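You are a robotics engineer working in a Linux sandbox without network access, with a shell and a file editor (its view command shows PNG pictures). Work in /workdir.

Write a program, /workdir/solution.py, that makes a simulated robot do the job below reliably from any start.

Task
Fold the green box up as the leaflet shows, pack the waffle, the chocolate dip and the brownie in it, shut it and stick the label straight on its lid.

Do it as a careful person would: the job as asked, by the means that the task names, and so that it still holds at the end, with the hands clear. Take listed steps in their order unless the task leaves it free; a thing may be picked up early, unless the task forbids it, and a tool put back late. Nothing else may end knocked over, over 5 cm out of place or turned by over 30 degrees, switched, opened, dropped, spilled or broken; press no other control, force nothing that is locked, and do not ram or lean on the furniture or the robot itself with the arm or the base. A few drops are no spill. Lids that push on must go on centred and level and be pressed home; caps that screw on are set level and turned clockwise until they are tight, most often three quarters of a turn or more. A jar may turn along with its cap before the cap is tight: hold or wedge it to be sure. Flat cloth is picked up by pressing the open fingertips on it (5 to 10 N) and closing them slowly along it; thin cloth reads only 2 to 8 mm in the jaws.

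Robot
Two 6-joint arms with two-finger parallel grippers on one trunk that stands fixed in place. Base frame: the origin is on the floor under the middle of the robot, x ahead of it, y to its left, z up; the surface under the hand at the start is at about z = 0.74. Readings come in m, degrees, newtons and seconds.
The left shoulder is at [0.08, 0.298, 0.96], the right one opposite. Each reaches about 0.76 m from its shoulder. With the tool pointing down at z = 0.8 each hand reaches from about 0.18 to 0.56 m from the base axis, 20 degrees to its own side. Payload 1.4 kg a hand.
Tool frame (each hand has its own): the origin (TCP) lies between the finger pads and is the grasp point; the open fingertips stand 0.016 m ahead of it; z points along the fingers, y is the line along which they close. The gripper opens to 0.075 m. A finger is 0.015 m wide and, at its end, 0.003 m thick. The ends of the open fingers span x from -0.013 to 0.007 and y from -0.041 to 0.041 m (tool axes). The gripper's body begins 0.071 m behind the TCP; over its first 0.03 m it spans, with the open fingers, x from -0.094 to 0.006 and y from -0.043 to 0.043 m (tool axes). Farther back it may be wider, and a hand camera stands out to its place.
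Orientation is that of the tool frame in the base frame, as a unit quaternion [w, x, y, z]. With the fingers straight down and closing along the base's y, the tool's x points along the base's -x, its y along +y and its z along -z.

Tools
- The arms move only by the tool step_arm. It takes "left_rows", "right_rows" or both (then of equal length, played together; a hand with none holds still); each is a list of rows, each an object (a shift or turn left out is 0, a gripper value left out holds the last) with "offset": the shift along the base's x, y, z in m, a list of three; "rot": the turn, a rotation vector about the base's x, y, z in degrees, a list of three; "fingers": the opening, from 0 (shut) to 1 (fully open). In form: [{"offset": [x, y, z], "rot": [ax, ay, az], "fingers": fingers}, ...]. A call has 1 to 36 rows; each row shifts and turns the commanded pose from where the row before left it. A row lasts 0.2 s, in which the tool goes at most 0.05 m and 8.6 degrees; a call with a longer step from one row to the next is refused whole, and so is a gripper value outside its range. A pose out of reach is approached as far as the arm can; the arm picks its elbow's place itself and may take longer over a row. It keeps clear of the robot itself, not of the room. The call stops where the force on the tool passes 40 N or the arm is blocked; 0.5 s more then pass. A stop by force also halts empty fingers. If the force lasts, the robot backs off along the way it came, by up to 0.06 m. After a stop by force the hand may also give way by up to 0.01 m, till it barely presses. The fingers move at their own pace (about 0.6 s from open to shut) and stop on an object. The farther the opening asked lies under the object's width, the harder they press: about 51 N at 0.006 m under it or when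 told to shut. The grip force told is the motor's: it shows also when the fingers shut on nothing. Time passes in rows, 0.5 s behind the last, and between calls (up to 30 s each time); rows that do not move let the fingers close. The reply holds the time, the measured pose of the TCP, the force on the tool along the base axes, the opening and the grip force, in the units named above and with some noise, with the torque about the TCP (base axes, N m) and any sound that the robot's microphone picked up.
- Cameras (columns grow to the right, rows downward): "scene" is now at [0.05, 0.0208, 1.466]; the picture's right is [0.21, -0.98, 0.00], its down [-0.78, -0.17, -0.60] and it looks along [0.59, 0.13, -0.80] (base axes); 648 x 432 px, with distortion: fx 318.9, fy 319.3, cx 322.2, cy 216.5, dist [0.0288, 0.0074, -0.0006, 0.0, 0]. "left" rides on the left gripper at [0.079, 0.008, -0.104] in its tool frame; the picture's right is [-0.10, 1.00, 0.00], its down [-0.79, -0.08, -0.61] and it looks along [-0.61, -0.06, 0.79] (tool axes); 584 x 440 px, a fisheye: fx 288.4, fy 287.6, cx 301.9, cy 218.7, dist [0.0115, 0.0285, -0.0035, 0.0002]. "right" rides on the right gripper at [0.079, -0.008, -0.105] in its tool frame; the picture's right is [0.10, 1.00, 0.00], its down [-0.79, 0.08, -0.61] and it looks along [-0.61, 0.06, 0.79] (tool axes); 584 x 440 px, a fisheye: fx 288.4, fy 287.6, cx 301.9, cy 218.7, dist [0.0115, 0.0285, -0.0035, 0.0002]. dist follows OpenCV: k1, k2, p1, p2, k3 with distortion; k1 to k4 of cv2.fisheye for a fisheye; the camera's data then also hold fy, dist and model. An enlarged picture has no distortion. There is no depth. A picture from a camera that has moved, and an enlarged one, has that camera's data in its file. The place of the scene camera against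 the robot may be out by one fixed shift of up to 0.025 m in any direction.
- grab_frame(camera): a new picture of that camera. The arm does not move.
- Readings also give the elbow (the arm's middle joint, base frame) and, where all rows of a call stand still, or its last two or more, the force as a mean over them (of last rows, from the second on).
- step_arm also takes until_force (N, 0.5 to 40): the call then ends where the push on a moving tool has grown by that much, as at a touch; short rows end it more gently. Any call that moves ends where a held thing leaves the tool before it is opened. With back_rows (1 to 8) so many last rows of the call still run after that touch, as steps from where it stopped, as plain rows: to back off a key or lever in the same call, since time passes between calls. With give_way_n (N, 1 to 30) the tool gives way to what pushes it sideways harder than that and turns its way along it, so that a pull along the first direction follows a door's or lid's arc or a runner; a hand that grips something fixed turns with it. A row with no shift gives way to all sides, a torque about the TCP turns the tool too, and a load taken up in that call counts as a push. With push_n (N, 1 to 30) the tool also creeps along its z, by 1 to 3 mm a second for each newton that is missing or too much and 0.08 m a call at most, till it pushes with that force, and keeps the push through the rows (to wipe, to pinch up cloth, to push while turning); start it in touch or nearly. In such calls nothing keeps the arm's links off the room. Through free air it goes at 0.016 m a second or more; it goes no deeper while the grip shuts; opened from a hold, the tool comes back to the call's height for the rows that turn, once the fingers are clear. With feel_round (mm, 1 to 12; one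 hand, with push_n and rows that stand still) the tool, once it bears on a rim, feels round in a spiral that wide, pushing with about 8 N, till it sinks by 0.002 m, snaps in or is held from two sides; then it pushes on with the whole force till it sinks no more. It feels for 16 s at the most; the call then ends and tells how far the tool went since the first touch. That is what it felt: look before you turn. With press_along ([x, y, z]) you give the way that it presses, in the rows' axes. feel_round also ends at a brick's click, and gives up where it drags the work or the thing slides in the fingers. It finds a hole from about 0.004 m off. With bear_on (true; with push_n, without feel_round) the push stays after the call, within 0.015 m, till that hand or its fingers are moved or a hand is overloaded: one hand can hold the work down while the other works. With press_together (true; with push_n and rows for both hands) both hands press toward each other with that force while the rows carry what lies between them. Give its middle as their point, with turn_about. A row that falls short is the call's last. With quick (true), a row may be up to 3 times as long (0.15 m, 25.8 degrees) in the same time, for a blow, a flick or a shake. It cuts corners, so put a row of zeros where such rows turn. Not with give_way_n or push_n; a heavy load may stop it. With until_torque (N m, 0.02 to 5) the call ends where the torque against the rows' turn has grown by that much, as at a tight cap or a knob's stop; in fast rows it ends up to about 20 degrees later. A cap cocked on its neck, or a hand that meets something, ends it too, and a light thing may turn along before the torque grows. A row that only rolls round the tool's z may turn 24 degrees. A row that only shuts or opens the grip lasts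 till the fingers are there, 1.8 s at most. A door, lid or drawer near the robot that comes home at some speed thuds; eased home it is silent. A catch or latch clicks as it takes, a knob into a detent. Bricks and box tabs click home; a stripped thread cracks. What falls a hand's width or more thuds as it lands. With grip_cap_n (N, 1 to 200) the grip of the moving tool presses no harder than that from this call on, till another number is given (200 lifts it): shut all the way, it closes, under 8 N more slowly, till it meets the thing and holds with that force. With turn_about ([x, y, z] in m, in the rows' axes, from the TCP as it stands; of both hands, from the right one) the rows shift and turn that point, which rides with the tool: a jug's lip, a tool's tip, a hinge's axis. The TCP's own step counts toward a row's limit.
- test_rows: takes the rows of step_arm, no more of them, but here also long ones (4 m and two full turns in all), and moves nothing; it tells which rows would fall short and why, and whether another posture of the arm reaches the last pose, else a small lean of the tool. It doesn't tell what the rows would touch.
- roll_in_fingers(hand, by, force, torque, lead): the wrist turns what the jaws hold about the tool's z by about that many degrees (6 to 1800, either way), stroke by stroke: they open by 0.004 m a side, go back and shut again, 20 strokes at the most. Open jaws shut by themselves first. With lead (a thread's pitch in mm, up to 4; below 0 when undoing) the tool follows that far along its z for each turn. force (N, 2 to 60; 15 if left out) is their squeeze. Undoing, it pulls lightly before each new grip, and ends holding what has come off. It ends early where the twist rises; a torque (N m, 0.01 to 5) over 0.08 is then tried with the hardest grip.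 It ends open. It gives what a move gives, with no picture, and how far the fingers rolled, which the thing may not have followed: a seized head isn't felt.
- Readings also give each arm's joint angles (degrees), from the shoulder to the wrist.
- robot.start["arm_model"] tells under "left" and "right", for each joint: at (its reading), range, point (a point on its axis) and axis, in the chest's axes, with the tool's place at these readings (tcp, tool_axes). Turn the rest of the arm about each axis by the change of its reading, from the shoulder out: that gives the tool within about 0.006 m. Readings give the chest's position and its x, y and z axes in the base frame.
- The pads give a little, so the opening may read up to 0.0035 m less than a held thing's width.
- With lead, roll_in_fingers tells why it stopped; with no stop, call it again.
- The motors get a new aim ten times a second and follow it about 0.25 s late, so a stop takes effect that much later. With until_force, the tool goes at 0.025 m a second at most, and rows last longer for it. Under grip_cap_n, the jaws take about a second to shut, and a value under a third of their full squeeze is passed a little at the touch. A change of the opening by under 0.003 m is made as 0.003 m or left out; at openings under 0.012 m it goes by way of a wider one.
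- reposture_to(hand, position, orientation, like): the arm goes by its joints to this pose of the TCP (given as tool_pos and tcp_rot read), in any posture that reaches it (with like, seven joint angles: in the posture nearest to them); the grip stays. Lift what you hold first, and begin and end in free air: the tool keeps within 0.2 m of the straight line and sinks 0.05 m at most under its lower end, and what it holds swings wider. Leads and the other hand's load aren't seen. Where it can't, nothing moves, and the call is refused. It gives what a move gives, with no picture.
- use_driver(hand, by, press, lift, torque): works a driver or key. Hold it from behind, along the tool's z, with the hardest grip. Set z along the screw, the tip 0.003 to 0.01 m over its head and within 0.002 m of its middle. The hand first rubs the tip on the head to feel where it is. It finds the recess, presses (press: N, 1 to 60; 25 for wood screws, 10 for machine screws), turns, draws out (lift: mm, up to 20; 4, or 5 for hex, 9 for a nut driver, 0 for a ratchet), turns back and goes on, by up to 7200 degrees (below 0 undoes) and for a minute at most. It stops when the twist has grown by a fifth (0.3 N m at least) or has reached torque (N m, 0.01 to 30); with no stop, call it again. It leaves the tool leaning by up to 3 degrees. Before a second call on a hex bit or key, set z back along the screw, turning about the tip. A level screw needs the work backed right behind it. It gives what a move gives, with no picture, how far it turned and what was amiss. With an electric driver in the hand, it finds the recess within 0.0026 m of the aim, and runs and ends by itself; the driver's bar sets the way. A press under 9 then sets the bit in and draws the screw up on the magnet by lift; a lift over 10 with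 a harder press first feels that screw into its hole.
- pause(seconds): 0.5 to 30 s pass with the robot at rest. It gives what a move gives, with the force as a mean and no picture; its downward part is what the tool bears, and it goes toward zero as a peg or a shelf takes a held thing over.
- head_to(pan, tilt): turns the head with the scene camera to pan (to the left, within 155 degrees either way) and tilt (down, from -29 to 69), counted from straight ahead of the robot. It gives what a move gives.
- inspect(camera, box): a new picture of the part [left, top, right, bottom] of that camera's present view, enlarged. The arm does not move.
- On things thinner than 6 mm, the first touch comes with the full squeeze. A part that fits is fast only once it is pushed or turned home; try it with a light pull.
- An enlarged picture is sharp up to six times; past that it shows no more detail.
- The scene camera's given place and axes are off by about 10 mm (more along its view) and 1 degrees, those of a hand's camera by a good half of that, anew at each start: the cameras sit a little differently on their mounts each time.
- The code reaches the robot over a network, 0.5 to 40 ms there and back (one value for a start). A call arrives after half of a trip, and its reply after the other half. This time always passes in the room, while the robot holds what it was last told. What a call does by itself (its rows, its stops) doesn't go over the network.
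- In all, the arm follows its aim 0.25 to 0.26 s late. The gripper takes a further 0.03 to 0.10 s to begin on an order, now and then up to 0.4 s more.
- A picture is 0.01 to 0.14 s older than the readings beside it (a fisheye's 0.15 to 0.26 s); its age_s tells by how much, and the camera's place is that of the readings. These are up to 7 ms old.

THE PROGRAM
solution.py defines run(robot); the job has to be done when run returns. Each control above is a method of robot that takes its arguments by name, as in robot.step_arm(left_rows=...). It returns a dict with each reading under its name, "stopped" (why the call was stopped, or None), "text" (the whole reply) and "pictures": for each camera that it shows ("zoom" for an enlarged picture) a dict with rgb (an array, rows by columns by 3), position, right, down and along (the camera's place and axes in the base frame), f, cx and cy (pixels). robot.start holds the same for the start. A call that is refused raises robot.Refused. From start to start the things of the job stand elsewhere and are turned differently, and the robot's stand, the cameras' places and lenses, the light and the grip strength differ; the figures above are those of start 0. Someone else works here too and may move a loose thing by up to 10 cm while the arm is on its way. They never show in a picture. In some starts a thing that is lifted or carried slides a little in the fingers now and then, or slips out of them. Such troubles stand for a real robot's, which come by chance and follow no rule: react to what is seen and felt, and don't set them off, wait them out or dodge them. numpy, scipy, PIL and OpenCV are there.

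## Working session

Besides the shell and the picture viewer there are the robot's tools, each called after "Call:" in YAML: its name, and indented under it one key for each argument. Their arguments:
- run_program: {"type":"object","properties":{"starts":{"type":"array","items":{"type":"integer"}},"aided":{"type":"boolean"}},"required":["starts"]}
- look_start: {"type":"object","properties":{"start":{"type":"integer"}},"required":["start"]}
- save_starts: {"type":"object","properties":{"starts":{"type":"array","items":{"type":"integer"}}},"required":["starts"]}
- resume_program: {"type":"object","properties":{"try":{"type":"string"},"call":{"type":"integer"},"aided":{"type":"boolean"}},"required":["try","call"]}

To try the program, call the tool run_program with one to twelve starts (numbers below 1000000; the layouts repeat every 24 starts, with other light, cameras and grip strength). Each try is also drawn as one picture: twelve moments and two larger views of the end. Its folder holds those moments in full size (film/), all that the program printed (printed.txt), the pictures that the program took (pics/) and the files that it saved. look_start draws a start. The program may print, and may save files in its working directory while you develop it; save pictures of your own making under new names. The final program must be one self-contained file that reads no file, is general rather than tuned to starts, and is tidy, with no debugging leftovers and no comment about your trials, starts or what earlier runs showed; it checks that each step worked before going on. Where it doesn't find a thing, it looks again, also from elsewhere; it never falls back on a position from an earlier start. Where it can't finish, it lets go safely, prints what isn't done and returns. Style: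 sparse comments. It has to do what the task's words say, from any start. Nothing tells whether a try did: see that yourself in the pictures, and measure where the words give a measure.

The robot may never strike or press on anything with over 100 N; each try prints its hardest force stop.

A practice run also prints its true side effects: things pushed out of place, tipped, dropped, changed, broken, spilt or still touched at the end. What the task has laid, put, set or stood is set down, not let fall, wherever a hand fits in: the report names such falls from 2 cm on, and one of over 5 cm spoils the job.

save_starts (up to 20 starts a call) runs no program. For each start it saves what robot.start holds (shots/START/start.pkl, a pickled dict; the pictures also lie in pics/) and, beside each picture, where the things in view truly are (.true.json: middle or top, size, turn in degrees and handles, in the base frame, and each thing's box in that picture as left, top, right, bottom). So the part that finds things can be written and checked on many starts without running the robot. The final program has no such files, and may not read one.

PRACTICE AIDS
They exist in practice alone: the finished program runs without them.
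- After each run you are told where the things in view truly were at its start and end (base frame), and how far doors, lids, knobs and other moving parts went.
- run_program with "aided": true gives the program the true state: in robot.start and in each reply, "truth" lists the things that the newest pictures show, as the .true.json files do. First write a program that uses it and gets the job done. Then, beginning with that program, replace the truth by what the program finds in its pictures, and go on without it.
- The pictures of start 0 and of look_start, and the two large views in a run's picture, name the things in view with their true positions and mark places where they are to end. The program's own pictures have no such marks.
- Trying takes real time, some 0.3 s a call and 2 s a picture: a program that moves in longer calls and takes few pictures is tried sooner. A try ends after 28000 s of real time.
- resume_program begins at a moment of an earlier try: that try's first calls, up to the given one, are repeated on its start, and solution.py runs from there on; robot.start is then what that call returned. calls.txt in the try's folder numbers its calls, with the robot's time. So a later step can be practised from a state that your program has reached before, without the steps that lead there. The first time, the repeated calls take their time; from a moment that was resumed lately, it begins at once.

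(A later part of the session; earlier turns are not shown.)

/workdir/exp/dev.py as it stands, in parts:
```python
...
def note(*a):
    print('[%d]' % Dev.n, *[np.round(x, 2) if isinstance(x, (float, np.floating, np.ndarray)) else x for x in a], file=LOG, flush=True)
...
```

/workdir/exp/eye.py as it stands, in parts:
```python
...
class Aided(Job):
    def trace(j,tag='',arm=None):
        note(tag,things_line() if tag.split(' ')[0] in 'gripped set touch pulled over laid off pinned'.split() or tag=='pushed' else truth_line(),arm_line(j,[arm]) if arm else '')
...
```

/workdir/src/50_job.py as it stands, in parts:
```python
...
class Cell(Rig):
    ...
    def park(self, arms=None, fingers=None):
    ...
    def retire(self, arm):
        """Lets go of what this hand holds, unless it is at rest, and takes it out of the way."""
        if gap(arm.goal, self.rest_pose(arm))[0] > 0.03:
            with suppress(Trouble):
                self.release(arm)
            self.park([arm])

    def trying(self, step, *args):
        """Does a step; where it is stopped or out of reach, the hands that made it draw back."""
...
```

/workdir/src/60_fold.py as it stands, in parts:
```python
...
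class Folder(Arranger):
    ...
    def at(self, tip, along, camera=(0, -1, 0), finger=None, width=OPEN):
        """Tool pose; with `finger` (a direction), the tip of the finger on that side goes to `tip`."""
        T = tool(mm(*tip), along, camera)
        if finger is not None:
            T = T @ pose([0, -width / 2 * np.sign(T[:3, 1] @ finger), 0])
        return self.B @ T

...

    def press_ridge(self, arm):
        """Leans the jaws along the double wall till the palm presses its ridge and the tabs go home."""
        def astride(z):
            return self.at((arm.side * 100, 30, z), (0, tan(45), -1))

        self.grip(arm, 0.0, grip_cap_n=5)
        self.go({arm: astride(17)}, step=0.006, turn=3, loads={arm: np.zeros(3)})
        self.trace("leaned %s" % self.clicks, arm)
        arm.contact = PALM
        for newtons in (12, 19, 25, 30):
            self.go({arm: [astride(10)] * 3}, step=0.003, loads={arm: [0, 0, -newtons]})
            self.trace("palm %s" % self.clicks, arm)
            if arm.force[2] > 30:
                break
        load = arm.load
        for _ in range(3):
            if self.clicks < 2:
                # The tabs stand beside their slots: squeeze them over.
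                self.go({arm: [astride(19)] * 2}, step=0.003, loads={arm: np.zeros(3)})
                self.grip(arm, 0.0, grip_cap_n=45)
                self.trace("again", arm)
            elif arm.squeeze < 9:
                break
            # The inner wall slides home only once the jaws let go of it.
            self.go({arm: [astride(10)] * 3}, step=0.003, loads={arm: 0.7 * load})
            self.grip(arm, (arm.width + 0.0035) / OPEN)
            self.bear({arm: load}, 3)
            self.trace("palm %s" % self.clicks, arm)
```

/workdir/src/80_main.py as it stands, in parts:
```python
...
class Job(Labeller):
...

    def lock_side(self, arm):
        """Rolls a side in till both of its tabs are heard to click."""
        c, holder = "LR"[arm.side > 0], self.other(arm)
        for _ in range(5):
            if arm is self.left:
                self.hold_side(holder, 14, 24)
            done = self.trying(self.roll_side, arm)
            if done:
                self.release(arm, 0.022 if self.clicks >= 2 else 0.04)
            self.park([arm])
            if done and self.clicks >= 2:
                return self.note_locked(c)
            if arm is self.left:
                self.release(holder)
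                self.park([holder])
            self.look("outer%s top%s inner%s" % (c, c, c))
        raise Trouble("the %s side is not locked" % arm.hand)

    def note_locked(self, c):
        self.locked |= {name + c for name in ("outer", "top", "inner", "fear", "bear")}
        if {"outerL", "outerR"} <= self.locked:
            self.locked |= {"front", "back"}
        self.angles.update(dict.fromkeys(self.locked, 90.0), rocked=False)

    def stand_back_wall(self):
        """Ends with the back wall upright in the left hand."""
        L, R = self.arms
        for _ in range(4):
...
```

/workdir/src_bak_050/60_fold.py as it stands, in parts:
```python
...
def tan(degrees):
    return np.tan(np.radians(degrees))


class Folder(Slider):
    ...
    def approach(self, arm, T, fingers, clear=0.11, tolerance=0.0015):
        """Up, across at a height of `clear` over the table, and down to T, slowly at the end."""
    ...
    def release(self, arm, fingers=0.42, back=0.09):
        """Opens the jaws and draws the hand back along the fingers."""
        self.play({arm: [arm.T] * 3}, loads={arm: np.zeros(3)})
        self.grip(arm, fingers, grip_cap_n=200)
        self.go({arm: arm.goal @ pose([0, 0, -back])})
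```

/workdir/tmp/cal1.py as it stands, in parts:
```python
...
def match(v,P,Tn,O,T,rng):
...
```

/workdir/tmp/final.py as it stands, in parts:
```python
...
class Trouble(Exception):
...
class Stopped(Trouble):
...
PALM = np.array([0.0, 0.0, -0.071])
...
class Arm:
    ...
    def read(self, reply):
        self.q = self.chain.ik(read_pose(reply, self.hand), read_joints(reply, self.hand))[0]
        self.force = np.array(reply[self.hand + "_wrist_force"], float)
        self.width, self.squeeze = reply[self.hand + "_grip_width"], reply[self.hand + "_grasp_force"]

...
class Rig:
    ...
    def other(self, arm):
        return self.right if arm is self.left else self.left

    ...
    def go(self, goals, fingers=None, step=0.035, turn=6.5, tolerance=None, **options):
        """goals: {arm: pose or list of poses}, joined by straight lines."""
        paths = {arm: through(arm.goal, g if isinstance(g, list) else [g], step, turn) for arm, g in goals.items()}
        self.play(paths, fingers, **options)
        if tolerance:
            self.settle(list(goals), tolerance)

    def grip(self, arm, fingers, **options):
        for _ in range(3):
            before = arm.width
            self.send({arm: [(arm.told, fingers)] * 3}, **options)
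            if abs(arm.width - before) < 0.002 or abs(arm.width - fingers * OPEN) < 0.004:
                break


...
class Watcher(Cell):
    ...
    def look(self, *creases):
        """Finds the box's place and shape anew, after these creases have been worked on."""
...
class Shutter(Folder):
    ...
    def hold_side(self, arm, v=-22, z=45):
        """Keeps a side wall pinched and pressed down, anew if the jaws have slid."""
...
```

```bash
cd /workdir; grep -n "MOVES_WITH" -A6 solution.py | head -14; grep -n "def sight" -A26 solution.py
```

```text
1372:MOVES_WITH = {"front": ["front", "fearL", "fearR"], "outerL": ["outerL topL"], "outerR": ["outerR topR"], "lid": ["lid tuck"]}
1373-
1374-
1375-class Watcher(Cell):
1376-    def hidden(self, view):
1377-        """Where the arms, and where food in the box, may cover the box in a scene picture."""
1378-        centres, radii = [], []
--
1401:        groups = [group for name in creases for group in MOVES_WITH.get(name, [name])]
1402-        self.flat -= {*" ".join(groups).split()}
1403-        self.unseen = ()
1404-        if self.sight(groups):
1405-            return
1406-        for _ in range(2):
1317:    def sight_poses(self, arm, B):
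1318-        """Varied poses from which the hand's camera sees the blank."""
1319-        rng = np.random.default_rng(3)
1320-        middle = apply(B, mm(0, 50, 0))
1321-        poses = []
1322-        for roll in (-75, -50, -25, 0, 0, 25, 50, 75, 95):
1323-            for _ in range(300):
1324-                R = (rx(arm.side * rng.uniform(-5, 50)) @ ry(rng.uniform(-40, 15))
1325-                     @ rz(arm.side * (roll + rng.uniform(-12, 12))) @ DOWN)
1326-                T = pose([rng.uniform(0.28, 0.48), -arm.side * rng.uniform(-0.06, 0.2), rng.uniform(0.865, 0.90)], R)
1327-                eye = T @ arm.mount
1328-                look = eye[:3, 2]
1329-                spot = eye[:3, 3] + look * (TABLE - eye[2, 3]) / min(look[2], -0.01)
1330-                if (look[2] < -0.55 and eye[2, 3] > 0.9 and np.linalg.norm(spot - middle) < 0.15
1331-                        and arm.reaches(line(poses[-1] if poses else self.rest_pose(arm), T, 0.1, 25)) is not None):
1332-                    poses.append(T)
1333-                    break
1334-        return poses
1335-
1336:    def sights_of_blank(self, arm, B):
1337-        sights = []
1338-        for T in self.sight_poses(arm, B):
1339-            self.play({arm: line(arm.goal, T, 0.045, 7.5) + [T]})
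1340-            view = self.hand_view(arm)
1341-            seen = camera_from_blank(view, B)
1342-            if seen is not None:
1343-                sights.append((arm.q.copy(), arm.way.copy(), seen, view))
1344-        self.park([arm])
1345-        return sights
1346-
1347-    def calibrate(self):
1348-        """Uses the flat blank as a target for all three cameras; it has to lie still till they have all seen it."""
1349-        self.park(fingers=1.0)
1350-        for self.pan in (0, 0, 12, -12):
1351-            self.robot.head_to(pan=self.pan, tilt=HEAD_TILT)
1352-            self.wide = self.scene()
1353-            B = find_blank(self.wide)
1354-            scene_in_blank = camera_from_blank(self.wide, B)
1355-            if scene_in_blank is None:
1356-                continue
1357-            sights = {arm: self.sights_of_blank(arm, B) for arm in self.arms}
1358-            if min(map(len, sights.values())) >= 4 and gap(B, find_blank(self.scene())) @ np.array([1, 0.002]) < 0.016:
1359-                break
1360-        else:
1361-            raise Trouble("the flat box was not found")
1362-        tips = {arm: fingertips([s[3] for s in sights[arm]], arm.mount) for arm in self.arms}
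--
1389:    def sight(self, groups):
1390-        """Fits the box to an enlarged picture of it; False if too little of it shows where it should."""
1391-        room = apply(self.B, mm(*product((-200, 200), (-160,), (0,)), *product((-190, 190), (130,), (156,))))
1392-        view = self.zoom(np.r_[box_points(self.B, self.angles), room], 8)
1393-        B, angles, there, missing = Sighting(view, *self.hidden(view)).fit(self.B, self.angles, groups, self.locked | self.flat)
1394-        if there > 40 + 1.5 * missing:
1395-            self.B, self.angles = B, angles
1396-            return True
1397-        return False
1398-
1399-    def look(self, *creases):
1400-        """Finds the box's place and shape anew, after these creases have been worked on."""
1401-        groups = [group for name in creases for group in MOVES_WITH.get(name, [name])]
1402-        self.flat -= {*" ".join(groups).split()}
1403-        self.unseen = ()
1404-        if self.sight(groups):
1405-            return
1406-        for _ in range(2):
1407-            view, before = self.scene(), self.B
1408-            self.B = Sighting(view, *self.hidden(view)).locate(self.B, self.angles, 45, range(-60, 61, 5))
1409-            if self.sight(groups):
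1410-                return
1411-            self.B = before
1412-            self.park([arm for arm in self.arms if not arm.load.any()])
1413-        self.unseen = creases
1414-        raise Trouble("the box can't be made out")
1415-
```

```bash
cd /workdir && for d in runs/09[5-9]* runs/10* runs/110*; do [ -f $d/log.txt ] || continue; n=$(grep -c "least" $d/log.txt); echo -n "${d#runs/}:$n "; done; echo; grep -n "least" -A26 runs/110_start225/log.txt | cut -c1-260 | head -34
```

```text
095_start183:0 096_start183:0 097_start181:6 097_start182:5 097_start191:5 097_start192:5 097_start193:4 097_start194:6 097_start195:5 097_start196:5 097_start197:5 097_start198:5 097_start199:5 097_start200:5 098_start201:5 098_start202:5 098_start203:4 098_start204:5 098_start205:6 098_start206:5 098_start207:5 098_start208:5 098_start209:6 098_start210:9 098_start211:5 098_start212:5 110_start217:5 110_start224:5 110_start225:5 110_start226:5 110_start227:4 110_start228:6 110_start229:6 110_start230:5 110_start231:5 110_start232:5 110_start233:6 110_start234:6 
82:[310] least -4
83-[313] aim right [0.3 0.8 3. ] 0.46
84-[315] roll box [0.424, 0.041, 0.741] -92 tilt 0 | feL=92 beL=100 oL=33 tL=26 iL=4 beR=95 oR=74 tR=36 iR=4 wR=1 r tip [133.3  19.1  99.6] err [-1.6  1.1  3.1] F [ 3. -2.  1.] g0.0 w62
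85-[316] roll box [0.424, 0.041, 0.741] -92 tilt 0 | feL=92 beL=100 oL=33 tL=26 feR=90 beR=95 oR=90 tR=48 iR=8 wR=1 r tip [90.9 13.5 74.4] err [-4.6 -4.5 -2.1] F [ 1. -2.  2.] g0.6 w62
86-[317] roll box [0.423, 0.044, 0.741] -92 tilt 0 | feL=92 beL=101 oL=33 tL=26 feR=95 beR=95 oR=90 tR=51 iR=10 r tip [86.  12.6 72.2] err [-1.  -5.4  2.2] F [11. -5.  6.] g2.0 w48
87-[318] roll box [0.423, 0.046, 0.741] -92 tilt 0 | feL=92 beL=102 oL=33 tL=26 feR=95 beR=95 oR=90 tR=66 iR=14 wR=-2 r tip [85.2 13.  66.1] err [-5.  -5.   4.2] F [6. 2. 7.] g2.9 w37
88-[319] roll box [0.423, 0.047, 0.741] -92 tilt 0 | feL=92 beL=102 oL=33 tL=26 iL=4 feR=92 beR=95 oR=90 tR=92 iR=46 r tip [81.4 13.6 38.6] err [-5.3 -4.4 -6.3] F [ 6. -1.  4.] g1.7 w35
89-[320] roll box [0.423, 0.047, 0.741] -92 tilt 0 | feL=92 beL=101 oL=33 tL=26 iL=4 feR=91 beR=92 oR=90 tR=98 iR=45 r tip [75.2 13.9 16.8] err [-13.8  -4.1  -1. ] F [ 1. -2.  3.] g1.1 w50
90-[323] shut box [0.424, 0.048, 0.741] -91 tilt 0 | feL=92 beL=100 oL=33 tL=26 iL=4 feR=90 beR=90 oR=90 tR=71 iR=109 r tip [93.2 15.3 12.9] err [ 4.3 -2.7 -4.8] F [ 2. -1.  4.] g33.7 w9
91-[326] down 0 box [0.424, 0.048, 0.741] -92 tilt 0 | feL=92 beL=101 oL=33 tL=26 iL=4 feR=90 beR=90 oR=90 tR=70 iR=110 r tip [93.9 15.6 14.2] err [-6.1 -2.4 -7.8] F [-3.  2. 12.] g30.2 w9
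92-[328] leaned 0 box [0.424, 0.048, 0.742] -92 tilt 0 | feL=92 beL=101 oL=33 tL=26 iL=4 feR=90 beR=90 oR=90 tR=71 iR=109 r tip [95.9 16.3 13. ] err [ -4.1 -13.7  -4. ] F [-5.  2.  6.] g30.2 w9
93-[329] palm 0 box [0.424, 0.048, 0.742] -91 tilt 0 | feL=92 beL=100 oL=33 tL=26 iL=4 feR=90 beR=90 oR=90 tR=74 iR=106 r tip [94.4 17.8 14.2] err [ -5.6 -12.2   4.2] F [-0. -2. 28.] g30.7 w9
94-[330] palm 0 box [0.424, 0.048, 0.741] -91 tilt 0 | feL=92 beL=100 oL=33 tL=26 iL=4 feR=90 beR=90 oR=90 tR=77 iR=103 r tip [96.4 14.9  8.9] err [ -3.6 -15.1  -1.1] F [-1. -2. 30.] g30.6 w9
95-[332] again box [0.424, 0.048, 0.741] -91 tilt 0 | feL=92 beL=100 oL=33 tL=26 iL=4 feR=90 beR=90 oR=90 tR=79 iR=101 r tip [95.5 17.1 13.5] err [ -4.5 -12.9  -5.5] F [-1.  1. -0.] g41.2 w9
96-[334] TEXT heard: click, click
97-[335] palm 2 box [0.424, 0.048, 0.741] -91 tilt 0 | feL=92 beL=100 oL=33 tL=26 iL=4 feR=90 beR=90 oR=90 tR=90 iR=90 r tip [95.7 20.  11.5] err [ -4.3 -10.    1.5] F [ 0. -5. 29.] g0.6 w12
98-[344] look outerL topL [422, 53] -90  F=92 B=88 feL=89 beL=98 oL=33/32 tL=29/26  1676/75 
99-[344] CKPT right call 344
100-[345] hold right 0
101-[354] look  [423, 54] -90  F=92 B=88 feL=89 beL=98 oL=32 tL=28  1382/29 
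102:[354] least -10
103-[357] roll box [0.424, 0.051, 0.741] -90 tilt 0 | beL=95 oL=74 tL=37 iL=6 feR=90 beR=90 oR=90 tR=90 iR=91 l tip [-133.7   15.1   96.1] err [ 1.1 -2.9 -0.4] F [-2. -2.  1.] g0.1 w62
104-[358] roll box [0.424, 0.051, 0.741] -90 tilt 0 | feL=90 beL=95 oL=90 tL=47 iL=10 feR=90 beR=90 oR=90 tR=90 iR=91 l tip [-92.7  13.1  74.3] err [ 2.8 -4.9 -2.2] F [-1. -2.  2.] g0.0 w62
105-[359] roll box [0.425, 0.051, 0.741] -90 tilt 0 | feL=95 beL=95 oL=90 tL=51 iL=11 feR=90 beR=90 oR=90 tR=90 iR=91 l tip [-89.3  11.7  72.4] err [-2.3 -6.3  2.3] F [-12.  -2.   9.] g2.7 w48
106-[360] roll box [0.425, 0.051, 0.741] -90 tilt 0 | feL=96 beL=96 oL=90 tL=78 iL=13 feR=90 beR=90 oR=90 tR=90 iR=91 l tip [-91.7  13.1  62.5] err [-1.5 -4.9  0.6] F [-5.  3.  5.] g1.9 w36
107-[361] roll box [0.425, 0.051, 0.741] -90 tilt 0 | feL=95 beL=94 oL=90 tL=99 iL=37 feR=90 beR=90 oR=90 tR=90 iR=91 l tip [-86.9  10.9  40.3] err [-0.1 -7.1 -4.6] F [-7. -3.  7.] g3.0 w36
108-[362] roll box [0.425, 0.051, 0.741] -90 tilt 0 | feL=94 beL=93 oL=90 tL=99 iL=50 feR=90 beR=90 oR=90 tR=90 iR=91 l tip [-85.9  12.   16.3] err [ 2.7 -6.  -4.1] F [-5. -3.  3.] g2.4 w49
109-[365] shut box [0.425, 0.05, 0.741] -91 tilt 0 | feL=90 beL=90 oL=90 tL=70 iL=110 feR=90 beR=90 oR=90 tR=90 iR=91 l tip [-102.1   13.3   18. ] err [-13.5  -4.7  -2.3] F [-6. -3.  7.] g32.8 w17
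110-[368] down 0 box [0.425, 0.05, 0.741] -91 tilt 0 | feL=90 beL=90 oL=90 tL=78 iL=102 feR=90 beR=90 oR=90 tR=90 iR=91 l tip [-100.7   13.8   17.6] err [-0.7 -4.2 -4.4] F [ 1. -0. 16.] g21.4 w9
111-[370] leaned 0 box [0.427, 0.05, 0.741] -91 tilt 0 | feL=90 beL=90 oL=90 tL=79 iL=101 feR=90 beR=90 oR=90 tR=90 iR=91 l tip [-103.2   18.8   16.3] err [ -3.2 -11.2  -0.7] F [-2. -7. 13.] g22.5 w9
112-[371] TEXT heard: click, click
113-[371] palm 2 box [0.427, 0.05, 0.741] -92 tilt 0 | feL=90 beL=90 oL=90 tL=80 iL=100 feR=90 beR=90 oR=90 tR=90 iR=91 l tip [-102.7   20.    14.3] err [ -2.7 -10.    4.3] F [-1. -8. 31.] g21.0 w9
114-[374] palm 2 box [0.427, 0.05, 0.741] -92 tilt 0 | feL=90 beL=90 oL=90 tL=92 iL=88 feR=90 beR=90 oR=90 tR=90 iR=91 l tip [-101.4   20.9   14.6] err [-1.4 -9.1  4.6] F [ -2. -10.  30.] g1.1 w12
115-[383] look  [430, 57] -91   1245/86 
```

```bash
cd /workdir && grep -n "def hold_side" -A24 solution.py; grep -n "def approach" -A26 solution.py; grep -n "def restart" -A12 solution.py; grep -h "look outer[LR] top[LR] inner" runs/*/log.txt | cut -c1-200 | tail -24; grep -n "^def note\|def trace\|def mark" -A12 exp/eye.py | head -70
```

```text
2206:    def hold_side(self, arm, v=-22, z=45):
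2207-        """Keeps a side wall pinched and pressed down, anew if the jaws have slid."""
2208-        def take(arm):
2209-            poses = [self.at((arm.side * 99.5, v, z), (0, tan(lean), -1)) for v, lean in ((v, 42), (max(v, -4), 42), (max(v, -4), 32))]
2210-            T = next((T for T in poses[:-1] if self.allowed([(arm, raised(T, 0.08), (0, 0, 0)), (arm, T, (0, 0, -18))])), poses[-1])
2211-            self.approach(arm, T, 0.42, clear=0.1)
2212-            if np.linalg.norm(arm.lag) > 0.014:
2213-                raise Stopped("a finger has landed on the wall")
2214-            self.grip(arm, 0.0, grip_cap_n=35)
2215-            self.bear_on_side(arm)
2216-            if not self.sight([]):
2217-                self.bear_on_side(arm, 6)
2218-                self.look()
2219-
2220-        for _ in range(5):
2221-            u, _, height = 1000 * apply(inv(self.B) @ arm.T, TIP)
2222-            if arm.load[2] < -8 and abs(u - arm.side * 99.5) < 14 and abs(height - z) < 20 and 0.004 < arm.width < 0.025:
2223-                return
2224-            if gap(arm.goal, self.rest_pose(arm))[0] > 0.03:
2225-                self.retire(arm)
2226-                self.look()
2227-            self.trying(take, arm)
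2228-        raise Trouble("the box can't be held by its side")
2229-
2230-    def hold_in_place(self, arm):
1260:    def approach(self, arm, T, fingers, clear=0.11, tolerance=0.0015):
1261-        """Up, across at a height of `clear` over the table, and down to T, slowly at the end."""
1262-        path = self.transit(arm, lifted(arm.goal, clear), lifted(raised(T, 0.025), clear))
1263-        self.play({arm: path}, fingers, {arm: np.zeros(3)})
1264-        self.find_aim(arm)
1265-        self.play({arm: line(path[-1], raised(T, 0.025), 0.04, 7) + line(raised(T, 0.025), T, 0.006)})
1266-        if tolerance:
1267-            self.settle([arm], tolerance)
1268-
1269-    def release(self, arm, opening=0.022, back=0.09):
1270-        """Takes the load off, opens the jaws a little more and draws the hand back along the fingers."""
1271-        arm.contact = TIP
1272-        self.play({arm: [arm.T] * 3}, loads={arm: np.zeros(3)})
1273-        if opening:
1274-            self.grip(arm, min(1.0, (arm.width + opening) / OPEN), grip_cap_n=200)
1275-        self.go({arm: arm.goal @ pose([0, 0, -back])})
1276-
1277-    def retire(self, arm):
1278-        """Lets go of what this hand holds, unless it is at rest, and takes it out of the way."""
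1279-        if gap(arm.goal, self.rest_pose(arm))[0] > 0.03:
1280-            with suppress(Trouble):
1281-                self.release(arm)
1282-            self.park([arm])
1283-
1284-    def trying(self, step, *args):
1285-        """Does a step; where it is stopped or out of reach, the hands that made it draw back."""
1286-        busy = [arm for arm in args if isinstance(arm, Arm)] or self.arms
529:    def restart(self, reply):
530-        """After a stop the robot aims at where the arm is."""
531-        self.told, self.aim = read_pose(reply, self.hand), self.q.copy()
532-        self.way, self.trim, self.strain, self.load = np.zeros(6), np.zeros(6), np.zeros(6), np.zeros(3)
533-        self.goal = self.T
534-
535-    def reaches(self, poses, q=None):
536-        q = self.aim if q is None else q
537-        for T in poses:
538-            q, miss = self.solve(T, q)
539-            if miss > 0.001:
540-                return None
541-        return q
[530] look outerR topR innerR [388, 84] -113  F=85 B=83 feL=95/91 beL=87/125! oL=29/32 tL=29/20 iL=0/10! feR=89 beR=90 oR=54 tR=31 iR=53  890/113 
[338] look outerR topR innerR [432, 61] -93  F=87 B=88 feL=96/91 beL=90/106! oL=35 tL=32/12! iL=0/26! feR=90 beR=107/89! oR=51 tR=89 iR=16  1080/49 
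[348] look outerR topR innerR [424, 67] -98  F=86 B=89 feL=95/91 beL=90/112! oL=33 tL=32/12! iL=0/26! feR=86 beR=107/89! oR=57 tR=-7 iR=119  1081/67 
[358] look outerR topR innerR [418, 74] -103 ERR[3, 0, 1] F=86 B=88 feL=94/91 beL=91/117! oL=32 tL=32/12! iL=0/26! feR=87 beR=107/89! oR=57 tR=-10 iR=124  1022/95 
[380] look outerR topR innerR [409, 69] -108 ERR[3, 1, 0] F=85 B=88 feL=96/91 beL=91/118! oL=28/34 tL=32/12! iL=0/26! feR=87 beR=107/89! oR=52 tR=53 iR=66  1025/46 
[389] look outerR topR innerR [408, 84] -112  F=87 B=86/90 feL=92 beL=91/126! oL=29/34 tL=32/12! iL=0/26! feR=94 beR=107/89! oR=55 tR=45 iR=66  916/125 
[397] look outerR topR innerR [422, 46] -89  F=87 B=88 feL=99/92 beL=99/102 oL=34 tL=33 feR=93 beR=97/89 oR=52 tR=100 iR=9  1127/46 
[406] look outerR topR innerR [408, 61] -98  F=87 B=88 feL=94 beL=99/112! oL=33 tL=33 feR=90 beR=97/91 oR=54 tR=48 iR=67  1221/33 
[415] look outerR topR innerR [401, 71] -105 ERR[2, -3, 0] F=85 B=87 feL=93 beL=99/119! oL=27/31 tL=33 feR=93 beR=97/89 oR=54 tR=57 iR=59  1003/125 
[424] look outerR topR innerR [393, 80] -111 ERR[1, -3, 0] F=85 B=85 feL=93 beL=99/124! oL=23/31 tL=33 feR=95 beR=97/89 oR=54 tR=56 iR=62  952/88 
[433] look outerR topR innerR [389, 88] -115  F=86 B=84/88 feL=94 beL=99/129! oL=21/31! tL=33 feR=93 beR=97/89 oR=53 tR=60 iR=57  915/73 
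[364] look outerR topR innerR [419, 47] -89  F=86 B=89 feL=99/92 beL=98 oL=33 tL=32/20! iL=0/10! feR=94 beR=108/89! oR=53 tR=33 iR=84  1079/76 
[373] look outerR topR innerR [404, 59] -98  F=86 B=89 feL=94 beL=98/111! oL=33 tL=32/20! iL=0/10! feR=89 beR=108/89! oR=53 tR=37 iR=81  1153/43 
[382] look outerR topR innerR [392, 72] -107  F=86 B=88 feL=94 beL=98/120! oL=30/34 tL=32/20! iL=0/10! feR=89 beR=108/96! oR=54 tR=39 iR=76  1095/28 
[391] look outerR topR innerR [387, 82] -112  F=85 B=87 feL=94 beL=98/125! oL=29/34 tL=32/20! iL=0/10! feR=87 beR=108/94! oR=53 tR=48 iR=66  991/32 
[400] look outerR topR innerR [383, 89] -116  F=86 B=86/90 feL=93 beL=98/129! oL=27/34 tL=32/20! iL=0/10! feR=86 beR=108/93! oR=53 tR=47 iR=66  926/53 
[387] look outerR topR innerR [424, 118] -91  F=84 B=89 feL=94 beL=97/103 oL=32 tL=29/25 feR=71 beR=98/90 oR=52 tR=63 iR=48  1124/68 
[327] look outerR topR innerR [422, 97] -96  F=86 B=88 feL=97/91 beL=91/109! oL=32 tL=31/25 feR=97 beR=96/90 oR=51 tR=50 iR=33  1073/61 
[438] look outerR topR innerR [451, 47] -91 ERR[1, 3, 0] F=87 B=90 feL=97/92 beL=106 oL=34 tL=29 feR=97 beR=92 oR=89 tR=91 iR=90/109!  1120/76 
[479] look outerR topR innerR [447, 46] -90 ERR[1, 3, 1] F=87 B=91 lid=-3 feL=96/92 beL=106 oL=34 tL=28 feR=98 beR=92 oR=88 tR=98 iR=80/106!  1136/87 
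[519] look outerR topR innerR [446, 45] -91 ERR[0, 3, 1] F=87 B=90 lid=-2 feL=96/91 beL=106 oL=34 tL=28 feR=98 beR=92 oR=88 tR=102 iR=77/107!  1117/101 
[560] look outerR topR innerR [444, 46] -92  F=87 B=90 lid=-2 feL=96/91 beL=106/109 oL=33 tL=28 feR=98 beR=92/89 oR=51 tR=92 iR=23  1173/42 
[601] look outerR topR innerR [444, 47] -92  F=87 B=91 lid=-2 feL=96/91 beL=106/110 oL=33 tL=28 feR=96 beR=93 oR=88 tR=96 iR=78/85  1042/81 
[324] look outerR topR innerR [419, 51] -97  F=89 B=86 lid=2/-1 feL=97/91 beL=94/108! oL=36 tL=32 feR=92 beR=60/90! oR=52 tR=55 iR=23  1067/108 
11:    def trace(j,tag='',arm=None):
12-        note(tag,things_line() if tag.split(' ')[0] in 'gripped set touch pulled over laid off pinned'.split() or tag=='pushed' else truth_line(),arm_line(j,[arm]) if arm else '')
13:    def trace_route(j,arm,n,spare,rooms):
14-        if n or spare<0: note('route',arm.hand,'via',n,'spare %.0f'%(spare*1000),'least %.0f'%(rooms.min()*1000))
15:    def mark(j,name): ckpt(j,name)
16:    def trace_sight(j,view,groups,B,A,there,missing):
17-        err=''
18-        if 'green box' in Dev.truth:
19-            if not hasattr(j,'toff'): j.toff=j.B@inv(true_B()); note('toff',j.toff[:3,3]*1000,'%.1f'%wrap(yaw_of(j.B)-yaw_of(true_B())))
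20-            Bt=j.toff@true_B(); e=np.r_[(B[:2,3]-Bt[:2,3])*1000,wrap(yaw_of(B)-yaw_of(Bt))]
21-            if np.abs(e).max()>2.2: err='ERR%s'%np.round(e).astype(int).tolist()
22-        T={n:Dev.truth[k]['now'] for k,n in NAMES.items() if k in Dev.truth}; S={n:SHORT[k] for k,n in NAMES.items()}
23-        shown=['%s=%.0f'%(S[n],A[n])+('/%.0f'%T[n] if n in T and (abs(T[n]-A[n])>3 or n in ' '.join(groups)) else '')+'!'*int(n in T and abs(T[n]-A[n])>9) for n in CREASES if n not in j.locked and (abs(A[n])>2 or abs(T.get(n,0))>9)]
24-        note('look',','.join(groups),mmxy(B),'%.0f'%yaw_of(B),err,*shown,'ROCKED'*bool(A.get('rocked')),'%.0f/%.0f'%(there,missing),'' if there>40+1.5*missing else 'BAD')
25-        record(j,view,'look',groups=groups,after=(B,A))
26-    def off(j,k,F):
27-        if k not in Dev.truth or not hasattr(j,'toff'): return ''
28-        t=Dev.truth[k]; G=j.toff@pose(t['centre'],rz(t['yaw']))
--
30:    def trace_survey(j,view,label):
31-        note('survey',*['%s%s,%.0f %s'%(k[0],mmxy(F),yaw_of(F),j.off(k,F)) for k,F in {**j.food,**({} if label is None else {'label':label})}.items()],'packed',*[n[0] for n in j.packed])
32-        record(j,view,'survey')
33:    def trace_close(j,view,name,step,F):
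34-        G=j.label if name=='label' else j.as_reached(name,j.food[name])
35-        note('close',name,'%.2f'%step,np.round((F[:3,3]-G[:3,3])*1000),'%.1f'%wrap(yaw_of(F)-yaw_of(G))); record(j,view,'close '+name,guess=G)
36:    def trace_top(j,view,x):
37-        note('top %.2f'%x,things_line()); record(j,view,'top')
38-def experiment(j):
39-    j.attempt=0
40-    try:
41-        for name in STEPS[STEPS.index(globals().get('FROM','get_bearings')):STEPS.index(globals().get('TO','stick_label'))+1]:
42-            note('==',name,'cpu %.0f'%time.process_time()); j.persist(getattr(j,name)); ckpt(j,name)
43-        note('DONE')
44-    except Trouble as e: note('GAVE UP',e)
45-    if j.B is not None: snap(j,'end',TALL,arms=[]); note('things',things_line())
```

```bash
cd /workdir && python3 - <<'E'
import glob,re
for f in sorted(glob.glob('runs/09[78]*/log.txt')+glob.glob('runs/110*/log.txt')):
    out=[]
    for l in open(f):
        m=re.match(r'\[\d+\] (leaned|palm) (\d).*F \[(.*?)\] g([\d.]+)',l)
        if m:
            out.append(('| ' if m[1]=='leaned' else '')+'%s:%d'%(m[2],float(m[3].split()[2])))
    print(f[5:17],' '.join(out))
E
cat build.sh; sed -n 1,200p exp/eye.py | tail -50
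```

```text
097_start181 | 0:0 2:20 2:26 2:30 | 0:10 2:26 2:28 2:32 2:32
097_start182 | 2:-2 2:21 2:26 2:31 | 2:16 2:31
097_start191 | 2:1 2:22 2:27 2:30 | 2:18 2:31
097_start192 | 2:4 2:23 2:28 2:33 | 2:14 2:29 2:35
097_start193 | 2:-1 2:21 2:26 2:30 2:33 | 0:11 2:24 2:27 2:33 2:32
097_start194 | 2:4 2:24 2:30 2:35 | 0:10 2:28 2:32 2:31
097_start195 | 0:1 0:25 0:30 0:29 2:27 | 2:13 2:30
097_start196 | 2:0 2:24 2:28 2:34 | 2:6 2:29 2:36
097_start197 | 0:2 2:18 2:25 2:28 2:33 | 2:11 2:24 2:29 2:33 2:33
097_start198 | 2:0 2:21 2:27 2:32 | 2:16 2:30 2:37
097_start199 | 2:1 2:19 2:25 2:29 2:33 | 2:13 2:28 2:33 2:32
097_start200 | 2:-1 2:24 2:28 2:32 | 2:8 2:24 2:28 2:31
098_start201 | 0:7 0:27 0:30 2:29 | 2:7 2:26 2:32
098_start202 | 0:1 2:24 2:27 2:31 2:31 | 2:11 2:28 2:29 2:33 2:33
098_start203 | 2:-3 2:19 2:27 2:30 2:35 | 2:13 2:30
098_start204 | 0:0 0:23 0:28 0:34 2:33 | 2:10 2:30 2:35 2:34
098_start205 | 2:1 2:18 2:25 2:29 2:33 | 0:13 2:28 2:31 2:29
098_start206 | 2:-1 2:21 2:26 2:31 | 2:12 2:28 2:32 2:31
098_start207 | 2:-2 2:24 2:28 2:34 | 2:8 2:27 2:30 2:26
098_start208 | 0:2 0:22 0:27 2:31 2:32 | 0:12 2:26 2:29 2:35 2:32
098_start209 | 2:4 2:23 2:27 2:34 | 0:11 2:30 2:34 2:31
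098_start210 | 0:-2 2:18 2:26 2:27 2:33 | 2:11 2:30 2:33 2:32
098_start211 | 2:4 2:24 2:29 2:34 | 0:10 2:27 2:30 2:35 2:35
098_start212 | 0:-1 0:19 0:26 0:28 2:31 2:32 | 2:10 2:28 2:32
110_start217 | 2:-2 2:21 2:27 2:31 | 2:11 2:26 2:30 2:37
110_start224 | 2:1 2:22 2:29 2:33 | 2:9 2:27 2:31 2:29
110_start225 | 0:6 0:28 0:30 2:29 | 0:13 2:31 2:30
110_start226 | 2:0 2:20 2:26 2:30 2:34 | 0:12 2:28 2:32 2:31
110_start227 | 2:-3 2:22 2:26 2:28 2:35 | 2:8 2:25 2:30
110_start228 | 0:-1 0:22 2:26 2:29 2:34 2:34 | 0:10 2:27 2:31 2:27
110_start229 | 2:4 2:22 2:29 2:33 | 2:20 2:32 2:32
110_start230 | 0:5 0:25 0:29 2:34 2:35 | 0:6 2:27 2:30 2:35 2:34
110_start231 | 2:4 2:24 2:29 2:35 | 2:8 2:26 2:27 2:33 2:31
110_start232 | 0:3 0:21 0:26 2:30 2:31 | 2:8 2:24 2:29 2:33
110_start233 | 2:-2 2:19 2:26 2:30 | 0:10 2:24 2:29 2:33 2:32
110_start234 | 0:5 0:25 0:30 2:27 | 2:14 2:32
#!/bin/bash
# ./build.sh exp/x.py [checkpoint.pkl]
cd /workdir; (for f in src/*.py exp/dev.py $1; do cat $f; echo; echo; done
if [ -n "$2" ]; then python3 -c "
import base64,zlib,pickle,sys
b=open('$2','rb').read(); print('CK=%r'%base64.b64encode(zlib.compress(b)).decode()); print('resume at call',pickle.loads(b)[0],file=sys.stderr)"; fi) > solution.py; python3 -m py_compile solution.py && echo built
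STEPS='get_bearings survey choose_place arrange fold_left fold_right lock_sides turn_for_packing pack_food fold_wings shut_lid stick_label'.split()
TALL=[[-200,-160,0],[200,-160,0],[-190,130,260],[190,130,260]]
def things_line():
    return ' '.join('%s%s,%.0f,t%s'%(k[0],np.round(np.array(t['centre'])*1000).astype(int).tolist(),t['yaw'],t['tilt']) for k,t in Dev.truth.items() if k in ('waffle','brownie','chocolate dip','label'))
def record(j,view,tag,**more):
    Dev.k=getattr(Dev,'k',0)+1
    d=dict(tag=tag,rgb=cv2.imencode('.png',view.rgb)[1],view={k:getattr(view,k) for k in ('T','f','c','model','dist','size')},B=j.B,angles=dict(j.angles),truth=Dev.truth,known=dict(Dev.known),call=Dev.n,toff=getattr(j,'toff',np.eye(4)),arms=[(a.T,a.width,a.chain.frames(a.q)[1]) for a in j.arms],before=(j.B,dict(j.angles)),locked=set(j.locked),**more)
    pickle.dump(d,open('v%03d_%03d.pkl'%(Dev.n,Dev.k),'wb'))
def mmxy(F): return np.round(F[:2,3]*1000).astype(int).tolist()
class Aided(Job):
    def trace(j,tag='',arm=None):
        note(tag,things_line() if tag.split(' ')[0] in 'gripped set touch pulled over laid off pinned'.split() or tag=='pushed' else truth_line(),arm_line(j,[arm]) if arm else '')
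    def trace_route(j,arm,n,spare,rooms):
        if n or spare<0: note('route',arm.hand,'via',n,'spare %.0f'%(spare*1000),'least %.0f'%(rooms.min()*1000))
    def mark(j,name): ckpt(j,name)
    def trace_sight(j,view,groups,B,A,there,missing):
        err=''
        if 'green box' in Dev.truth:
            if not hasattr(j,'toff'): j.toff=j.B@inv(true_B()); note('toff',j.toff[:3,3]*1000,'%.1f'%wrap(yaw_of(j.B)-yaw_of(true_B())))
            Bt=j.toff@true_B(); e=np.r_[(B[:2,3]-Bt[:2,3])*1000,wrap(yaw_of(B)-yaw_of(Bt))]
            if np.abs(e).max()>2.2: err='ERR%s'%np.round(e).astype(int).tolist()
        T={n:Dev.truth[k]['now'] for k,n in NAMES.items() if k in Dev.truth}; S={n:SHORT[k] for k,n in NAMES.items()}
        shown=['%s=%.0f'%(S[n],A[n])+('/%.0f'%T[n] if n in T and (abs(T[n]-A[n])>3 or n in ' '.join(groups)) else '')+'!'*int(n in T and abs(T[n]-A[n])>9) for n in CREASES if n not in j.locked and (abs(A[n])>2 or abs(T.get(n,0))>9)]
        note('look',','.join(groups),mmxy(B),'%.0f'%yaw_of(B),err,*shown,'ROCKED'*bool(A.get('rocked')),'%.0f/%.0f'%(there,missing),'' if there>40+1.5*missing else 'BAD')
        record(j,view,'look',groups=groups,after=(B,A))
    def off(j,k,F):
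        if k not in Dev.truth or not hasattr(j,'toff'): return ''
        t=Dev.truth[k]; G=j.toff@pose(t['centre'],rz(t['yaw']))
        return 'e%.0f/%.0f'%(1000*np.linalg.norm(G[:2,3]-F[:2,3]),wrap(2*(yaw_of(G)-yaw_of(F)))/2*(k[0]!='c'))
    def trace_survey(j,view,label):
        note('survey',*['%s%s,%.0f %s'%(k[0],mmxy(F),yaw_of(F),j.off(k,F)) for k,F in {**j.food,**({} if label is None else {'label':label})}.items()],'packed',*[n[0] for n in j.packed])
        record(j,view,'survey')
    def trace_close(j,view,name,step,F):
        G=j.label if name=='label' else j.as_reached(name,j.food[name])
        note('close',name,'%.2f'%step,np.round((F[:3,3]-G[:3,3])*1000),'%.1f'%wrap(yaw_of(F)-yaw_of(G))); record(j,view,'close '+name,guess=G)
    def trace_top(j,view,x):
        note('top %.2f'%x,things_line()); record(j,view,'top')
def experiment(j):
    j.attempt=0
    try:
        for name in STEPS[STEPS.index(globals().get('FROM','get_bearings')):STEPS.index(globals().get('TO','stick_label'))+1]:
            note('==',name,'cpu %.0f'%time.process_time()); j.persist(getattr(j,name)); ckpt(j,name)
        note('DONE')
    except Trouble as e: note('GAVE UP',e)
    if j.B is not None: snap(j,'end',TALL,arms=[]); note('things',things_line())
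```

```bash
cd /workdir && cp -r src src_bak_111 && python3 - <<'E'
p='src/80_main.py'; s=open(p).read()
a=s.index('    def lock_side(self, arm):'); b=s.index('    def note_locked')
s=s[:a]+'''    def lock_side(self, arm):
        """Rolls a side in and presses it home, till both tabs are heard to click or it has stayed in after several presses."""
        c, holder, stayed = "LR"[arm.side > 0], self.other(arm), 0
        creases = [name + c for name in ("outer", "top", "inner")]

        def rolled_in():
            return self.angles["outer" + c] > 80 and sum(self.angles[name] for name in creases) > 250

        for _ in range(6):
            if arm is self.left:
                self.hold_side(holder, 14, 24)
            done = self.trying(self.seat_side if rolled_in() else self.roll_side, arm)
            if done:
                self.release(arm, 0.022 if self.clicks >= 2 else 0.04)
            self.park([arm])
            if done and self.clicks >= 2:
                return self.note_locked(c)
            if arm is self.left:
                self.release(holder)
                self.park([holder])
            self.look(" ".join(creases))
            stayed = stayed + 1 if rolled_in() else 0
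            if stayed + min(self.clicks, 2) >= 4:
                return self.note_locked(c)
        raise Trouble("the %s side is not locked" % arm.hand)

'''+s[b:]
open(p,'w').write(s)
p='src/60_fold.py'; s=open(p).read()
s=s.replace('''    def press_ridge(self, arm):
''','''    def seat_side(self, arm):
        """Takes a side that is already rolled in from above, and presses it home."""
        self.approach(arm, self.at((arm.side * 99.5, 14, 26), (0, tan(42), -1)), 0.66, clear=0.1)
        if np.linalg.norm(arm.lag) > 0.014:
            raise Stopped("a finger has landed on the wall")
        self.press_ridge(arm)

    def press_ridge(self, arm):
''')
open(p,'w').write(s)
E
cat exp/dev.py | grep -n "def run" -A40; grep -n "def ckpt" -A10 exp/dev.py; for d in runs/110*; do c=$(grep -o "CKPT free call [0-9]*" $d/log.txt | head -1| awk '{print $4}'); echo $d $(sed -n "${c}p" $d/calls.txt); done; ls runs/110_start225 | grep ck_
```

```text
67:def run(robot):
68-    robot = Dev(robot); cls = globals().get('Aided', Job)
69-    try:
70-        job = restore(cls, robot, zlib.decompress(base64.b64decode(CK))) if 'CK' in globals() else cls(robot)
71-        Dev.job = job
72-        experiment(job)
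73-    except Exception:
74-        note(traceback.format_exc())
75-    try: ckpt(job, 'end')
76-    except Exception: pass
77-    sheet(); pickle.dump(Dev.moves, open('moves.pkl', 'wb'))
78-def closeup(job, arm, name, point, half=22):
79-    v = View(job.robot.start['pictures'][arm.hand]) if False else None
80-    if not hasattr(job, 'fish'):
81-        w = job.hand_view(arm); job.fish = dict(f=w.f, c=w.c, model=w.model, dist=w.dist)
82-    w = View.__new__(View); w.__dict__.update(job.fish)
83-    p = w.project(np.array([point]), arm.mount)[0]
84-    r = job.robot.inspect(camera=arm.hand, box=[int(p[0] - half * 1.5), int(p[1] - half), int(p[0] + half * 1.5), int(p[1] + half)])
85-    im = cv2.resize(np.asarray(r['pictures']['zoom']['rgb'])[:, :, ::-1], (648, 436)); im = (255 * (im / 255.) ** 0.6).astype(np.uint8)
86-    cv2.putText(im, name, (5, 20), 0, 0.7, (0, 255, 255), 2); SNAPS.append(im)
87-NAMES = {'front wall': 'front', 'back wall': 'back', 'lid': 'lid', 'tuck flap': 'tuck'}
88-for s_, c_ in (('left', 'L'), ('right', 'R')):
89-    for a_, b_ in (('front ear', 'fear'), ('back ear', 'bear'), ('outer wall', 'outer'), ('wall top', 'top'), ('inner wall', 'inner'), ('lid wing', 'wing')): NAMES[s_ + ' ' + a_] = b_ + c_
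90-def true_B():
91-    t = Dev.truth; b = t['green box']
92-    P, Q = [(0, 0)], [b['centre'][:2]]
93-    for k, p in (('front wall', (0, -61.6)), ('back wall', (0, 61.6)), ('left outer wall', (-103.3, 0)), ('right outer wall', (103.3, 0))):
94-        if k in t: P.append(p); Q.append(t[k]['pivot'][:2])
95-    P, Q = np.array(P) / 1000, np.array(Q)
96-    f = least_squares(lambda x: np.r_[((P @ rz(x[2])[:2, :2].T + x[:2] - Q) * 1000).ravel(), wrap(x[2] - b['yaw'])], [*b['centre'][:2], b['yaw']]).x
97-    return pose([f[0], f[1], TABLE + CARD], rz(f[2]))
98-def tlook(j, tag='', arms=None, pic=None):
99-    """dev: pose and angles from the truth"""
100-    if pic is None: j.scene()
101-    else: snap(j, tag, pic, arms=arms or [])
102-    if not hasattr(j, 'toff'): j.toff = j.B @ inv(true_B()); note('toff', j.toff[:3, 3] * 1000)
103-    if 'green box' in Dev.truth: j.B = j.toff @ true_B()
104-    for k, n in NAMES.items():
105-        if k in Dev.truth: j.angles[n] = Dev.truth[k]['now']
106-    if pic is None: note(tag, truth_line(), arm_line(j, arms) if arms else '')
30:def ckpt(job, name):
31-    r = job.robot; job.robot = None; job.reply = None
32-    w = job.wide; keep = {k: w.__dict__.pop(k) for k in ('rgb', 'light', 'green', 'greenness', 'warmth', 'yellowness') if k in w.__dict__}
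33-    d = dict(job.__dict__); d['arms'] = [dict(a.__dict__, chain=a.chain.__dict__) for a in job.arms]; d.pop('left'); d.pop('right'); d['wide'] = dict(w.__dict__)
34-    pickle.dump((Dev.n, d), open('ck_%s.pkl' % name, 'wb')); job.robot = r; w.__dict__.update(keep)
35-    note('CKPT', name, 'call', Dev.n)
36-def restore(cls, robot, blob):
37-    Dev.n, d = pickle.loads(blob)
38-    job = cls.__new__(cls); job.__dict__.update(d); job.robot = robot; job.clicks = 0; job.__dict__.setdefault('berth', 0.022)
39-    def mk(c, dd):
40-        o = c.__new__(c); o.__dict__.update(dd); return o
runs/110_start217 341 565.4 s step_arm
runs/110_start224 381 640.3 s step_arm
runs/110_start225 310 504.4 s step_arm
runs/110_start226 345 578.6 s step_arm
runs/110_start227 317 515.2 s step_arm
runs/110_start228 346 578.6 s step_arm
runs/110_start229 422 689.4 s step_arm
runs/110_start230 337 576.6 s step_arm
runs/110_start231 368 605.5 s step_arm
runs/110_start232 377 620.2 s step_arm
runs/110_start233 339 548.4 s step_arm
runs/110_start234 382 648.4 s step_arm
ck_arrange.pkl
ck_choose_place.pkl
ck_clasped.pkl
ck_end.pkl
ck_fold_left.pkl
ck_fold_right.pkl
ck_fold_wings.pkl
ck_free.pkl
ck_get_bearings.pkl
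ck_lock_sides.pkl
ck_pack_food.pkl
ck_right.pkl
ck_shut_lid.pkl
ck_stick_label.pkl
ck_survey.pkl
ck_turn_for_packing.pkl
ck_wall20.pkl
```

```bash
cd /workdir && cat > exp/seat.py <<'E'
_press = Job.press_ridge
def hard_press(j, arm):
    seen = j.__dict__.setdefault('hardly', [])
    if arm.hand in seen: return _press(j, arm)
    seen.append(arm.hand)
    astride = lambda z: j.at((arm.side * 100, 30, z), (0, tan(45), -1))
    j.grip(arm, 0.0, grip_cap_n=5)
    j.go({arm: astride(17)}, step=0.006, turn=3, loads={arm: np.zeros(3)})
    arm.contact = PALM
    for newtons in (12, 19, 25, 30, 36, 42, 48):
        j.go({arm: [astride(10)] * 3}, step=0.003, loads={arm: [0, 0, -newtons]})
        j.trace("hard %s" % j.clicks, arm)
    raise Stopped('injected')
Job.press_ridge = hard_press
def experiment(j):
    L, R = j.arms
    j.lock_side(R); note('LOCKED R', j.clicks)
    j.release(L, 0.017, 0.07); j.park([L]); j.look("outerL")
    j.lock_side(L); note('LOCKED L', j.clicks)
    j.retire(R); j.look(); j.trace('end')
E
./build.sh "exp/eye.py exp/seat.py" runs/110_start225/ck_free.pkl
```

```text
built
resume at call 310
```

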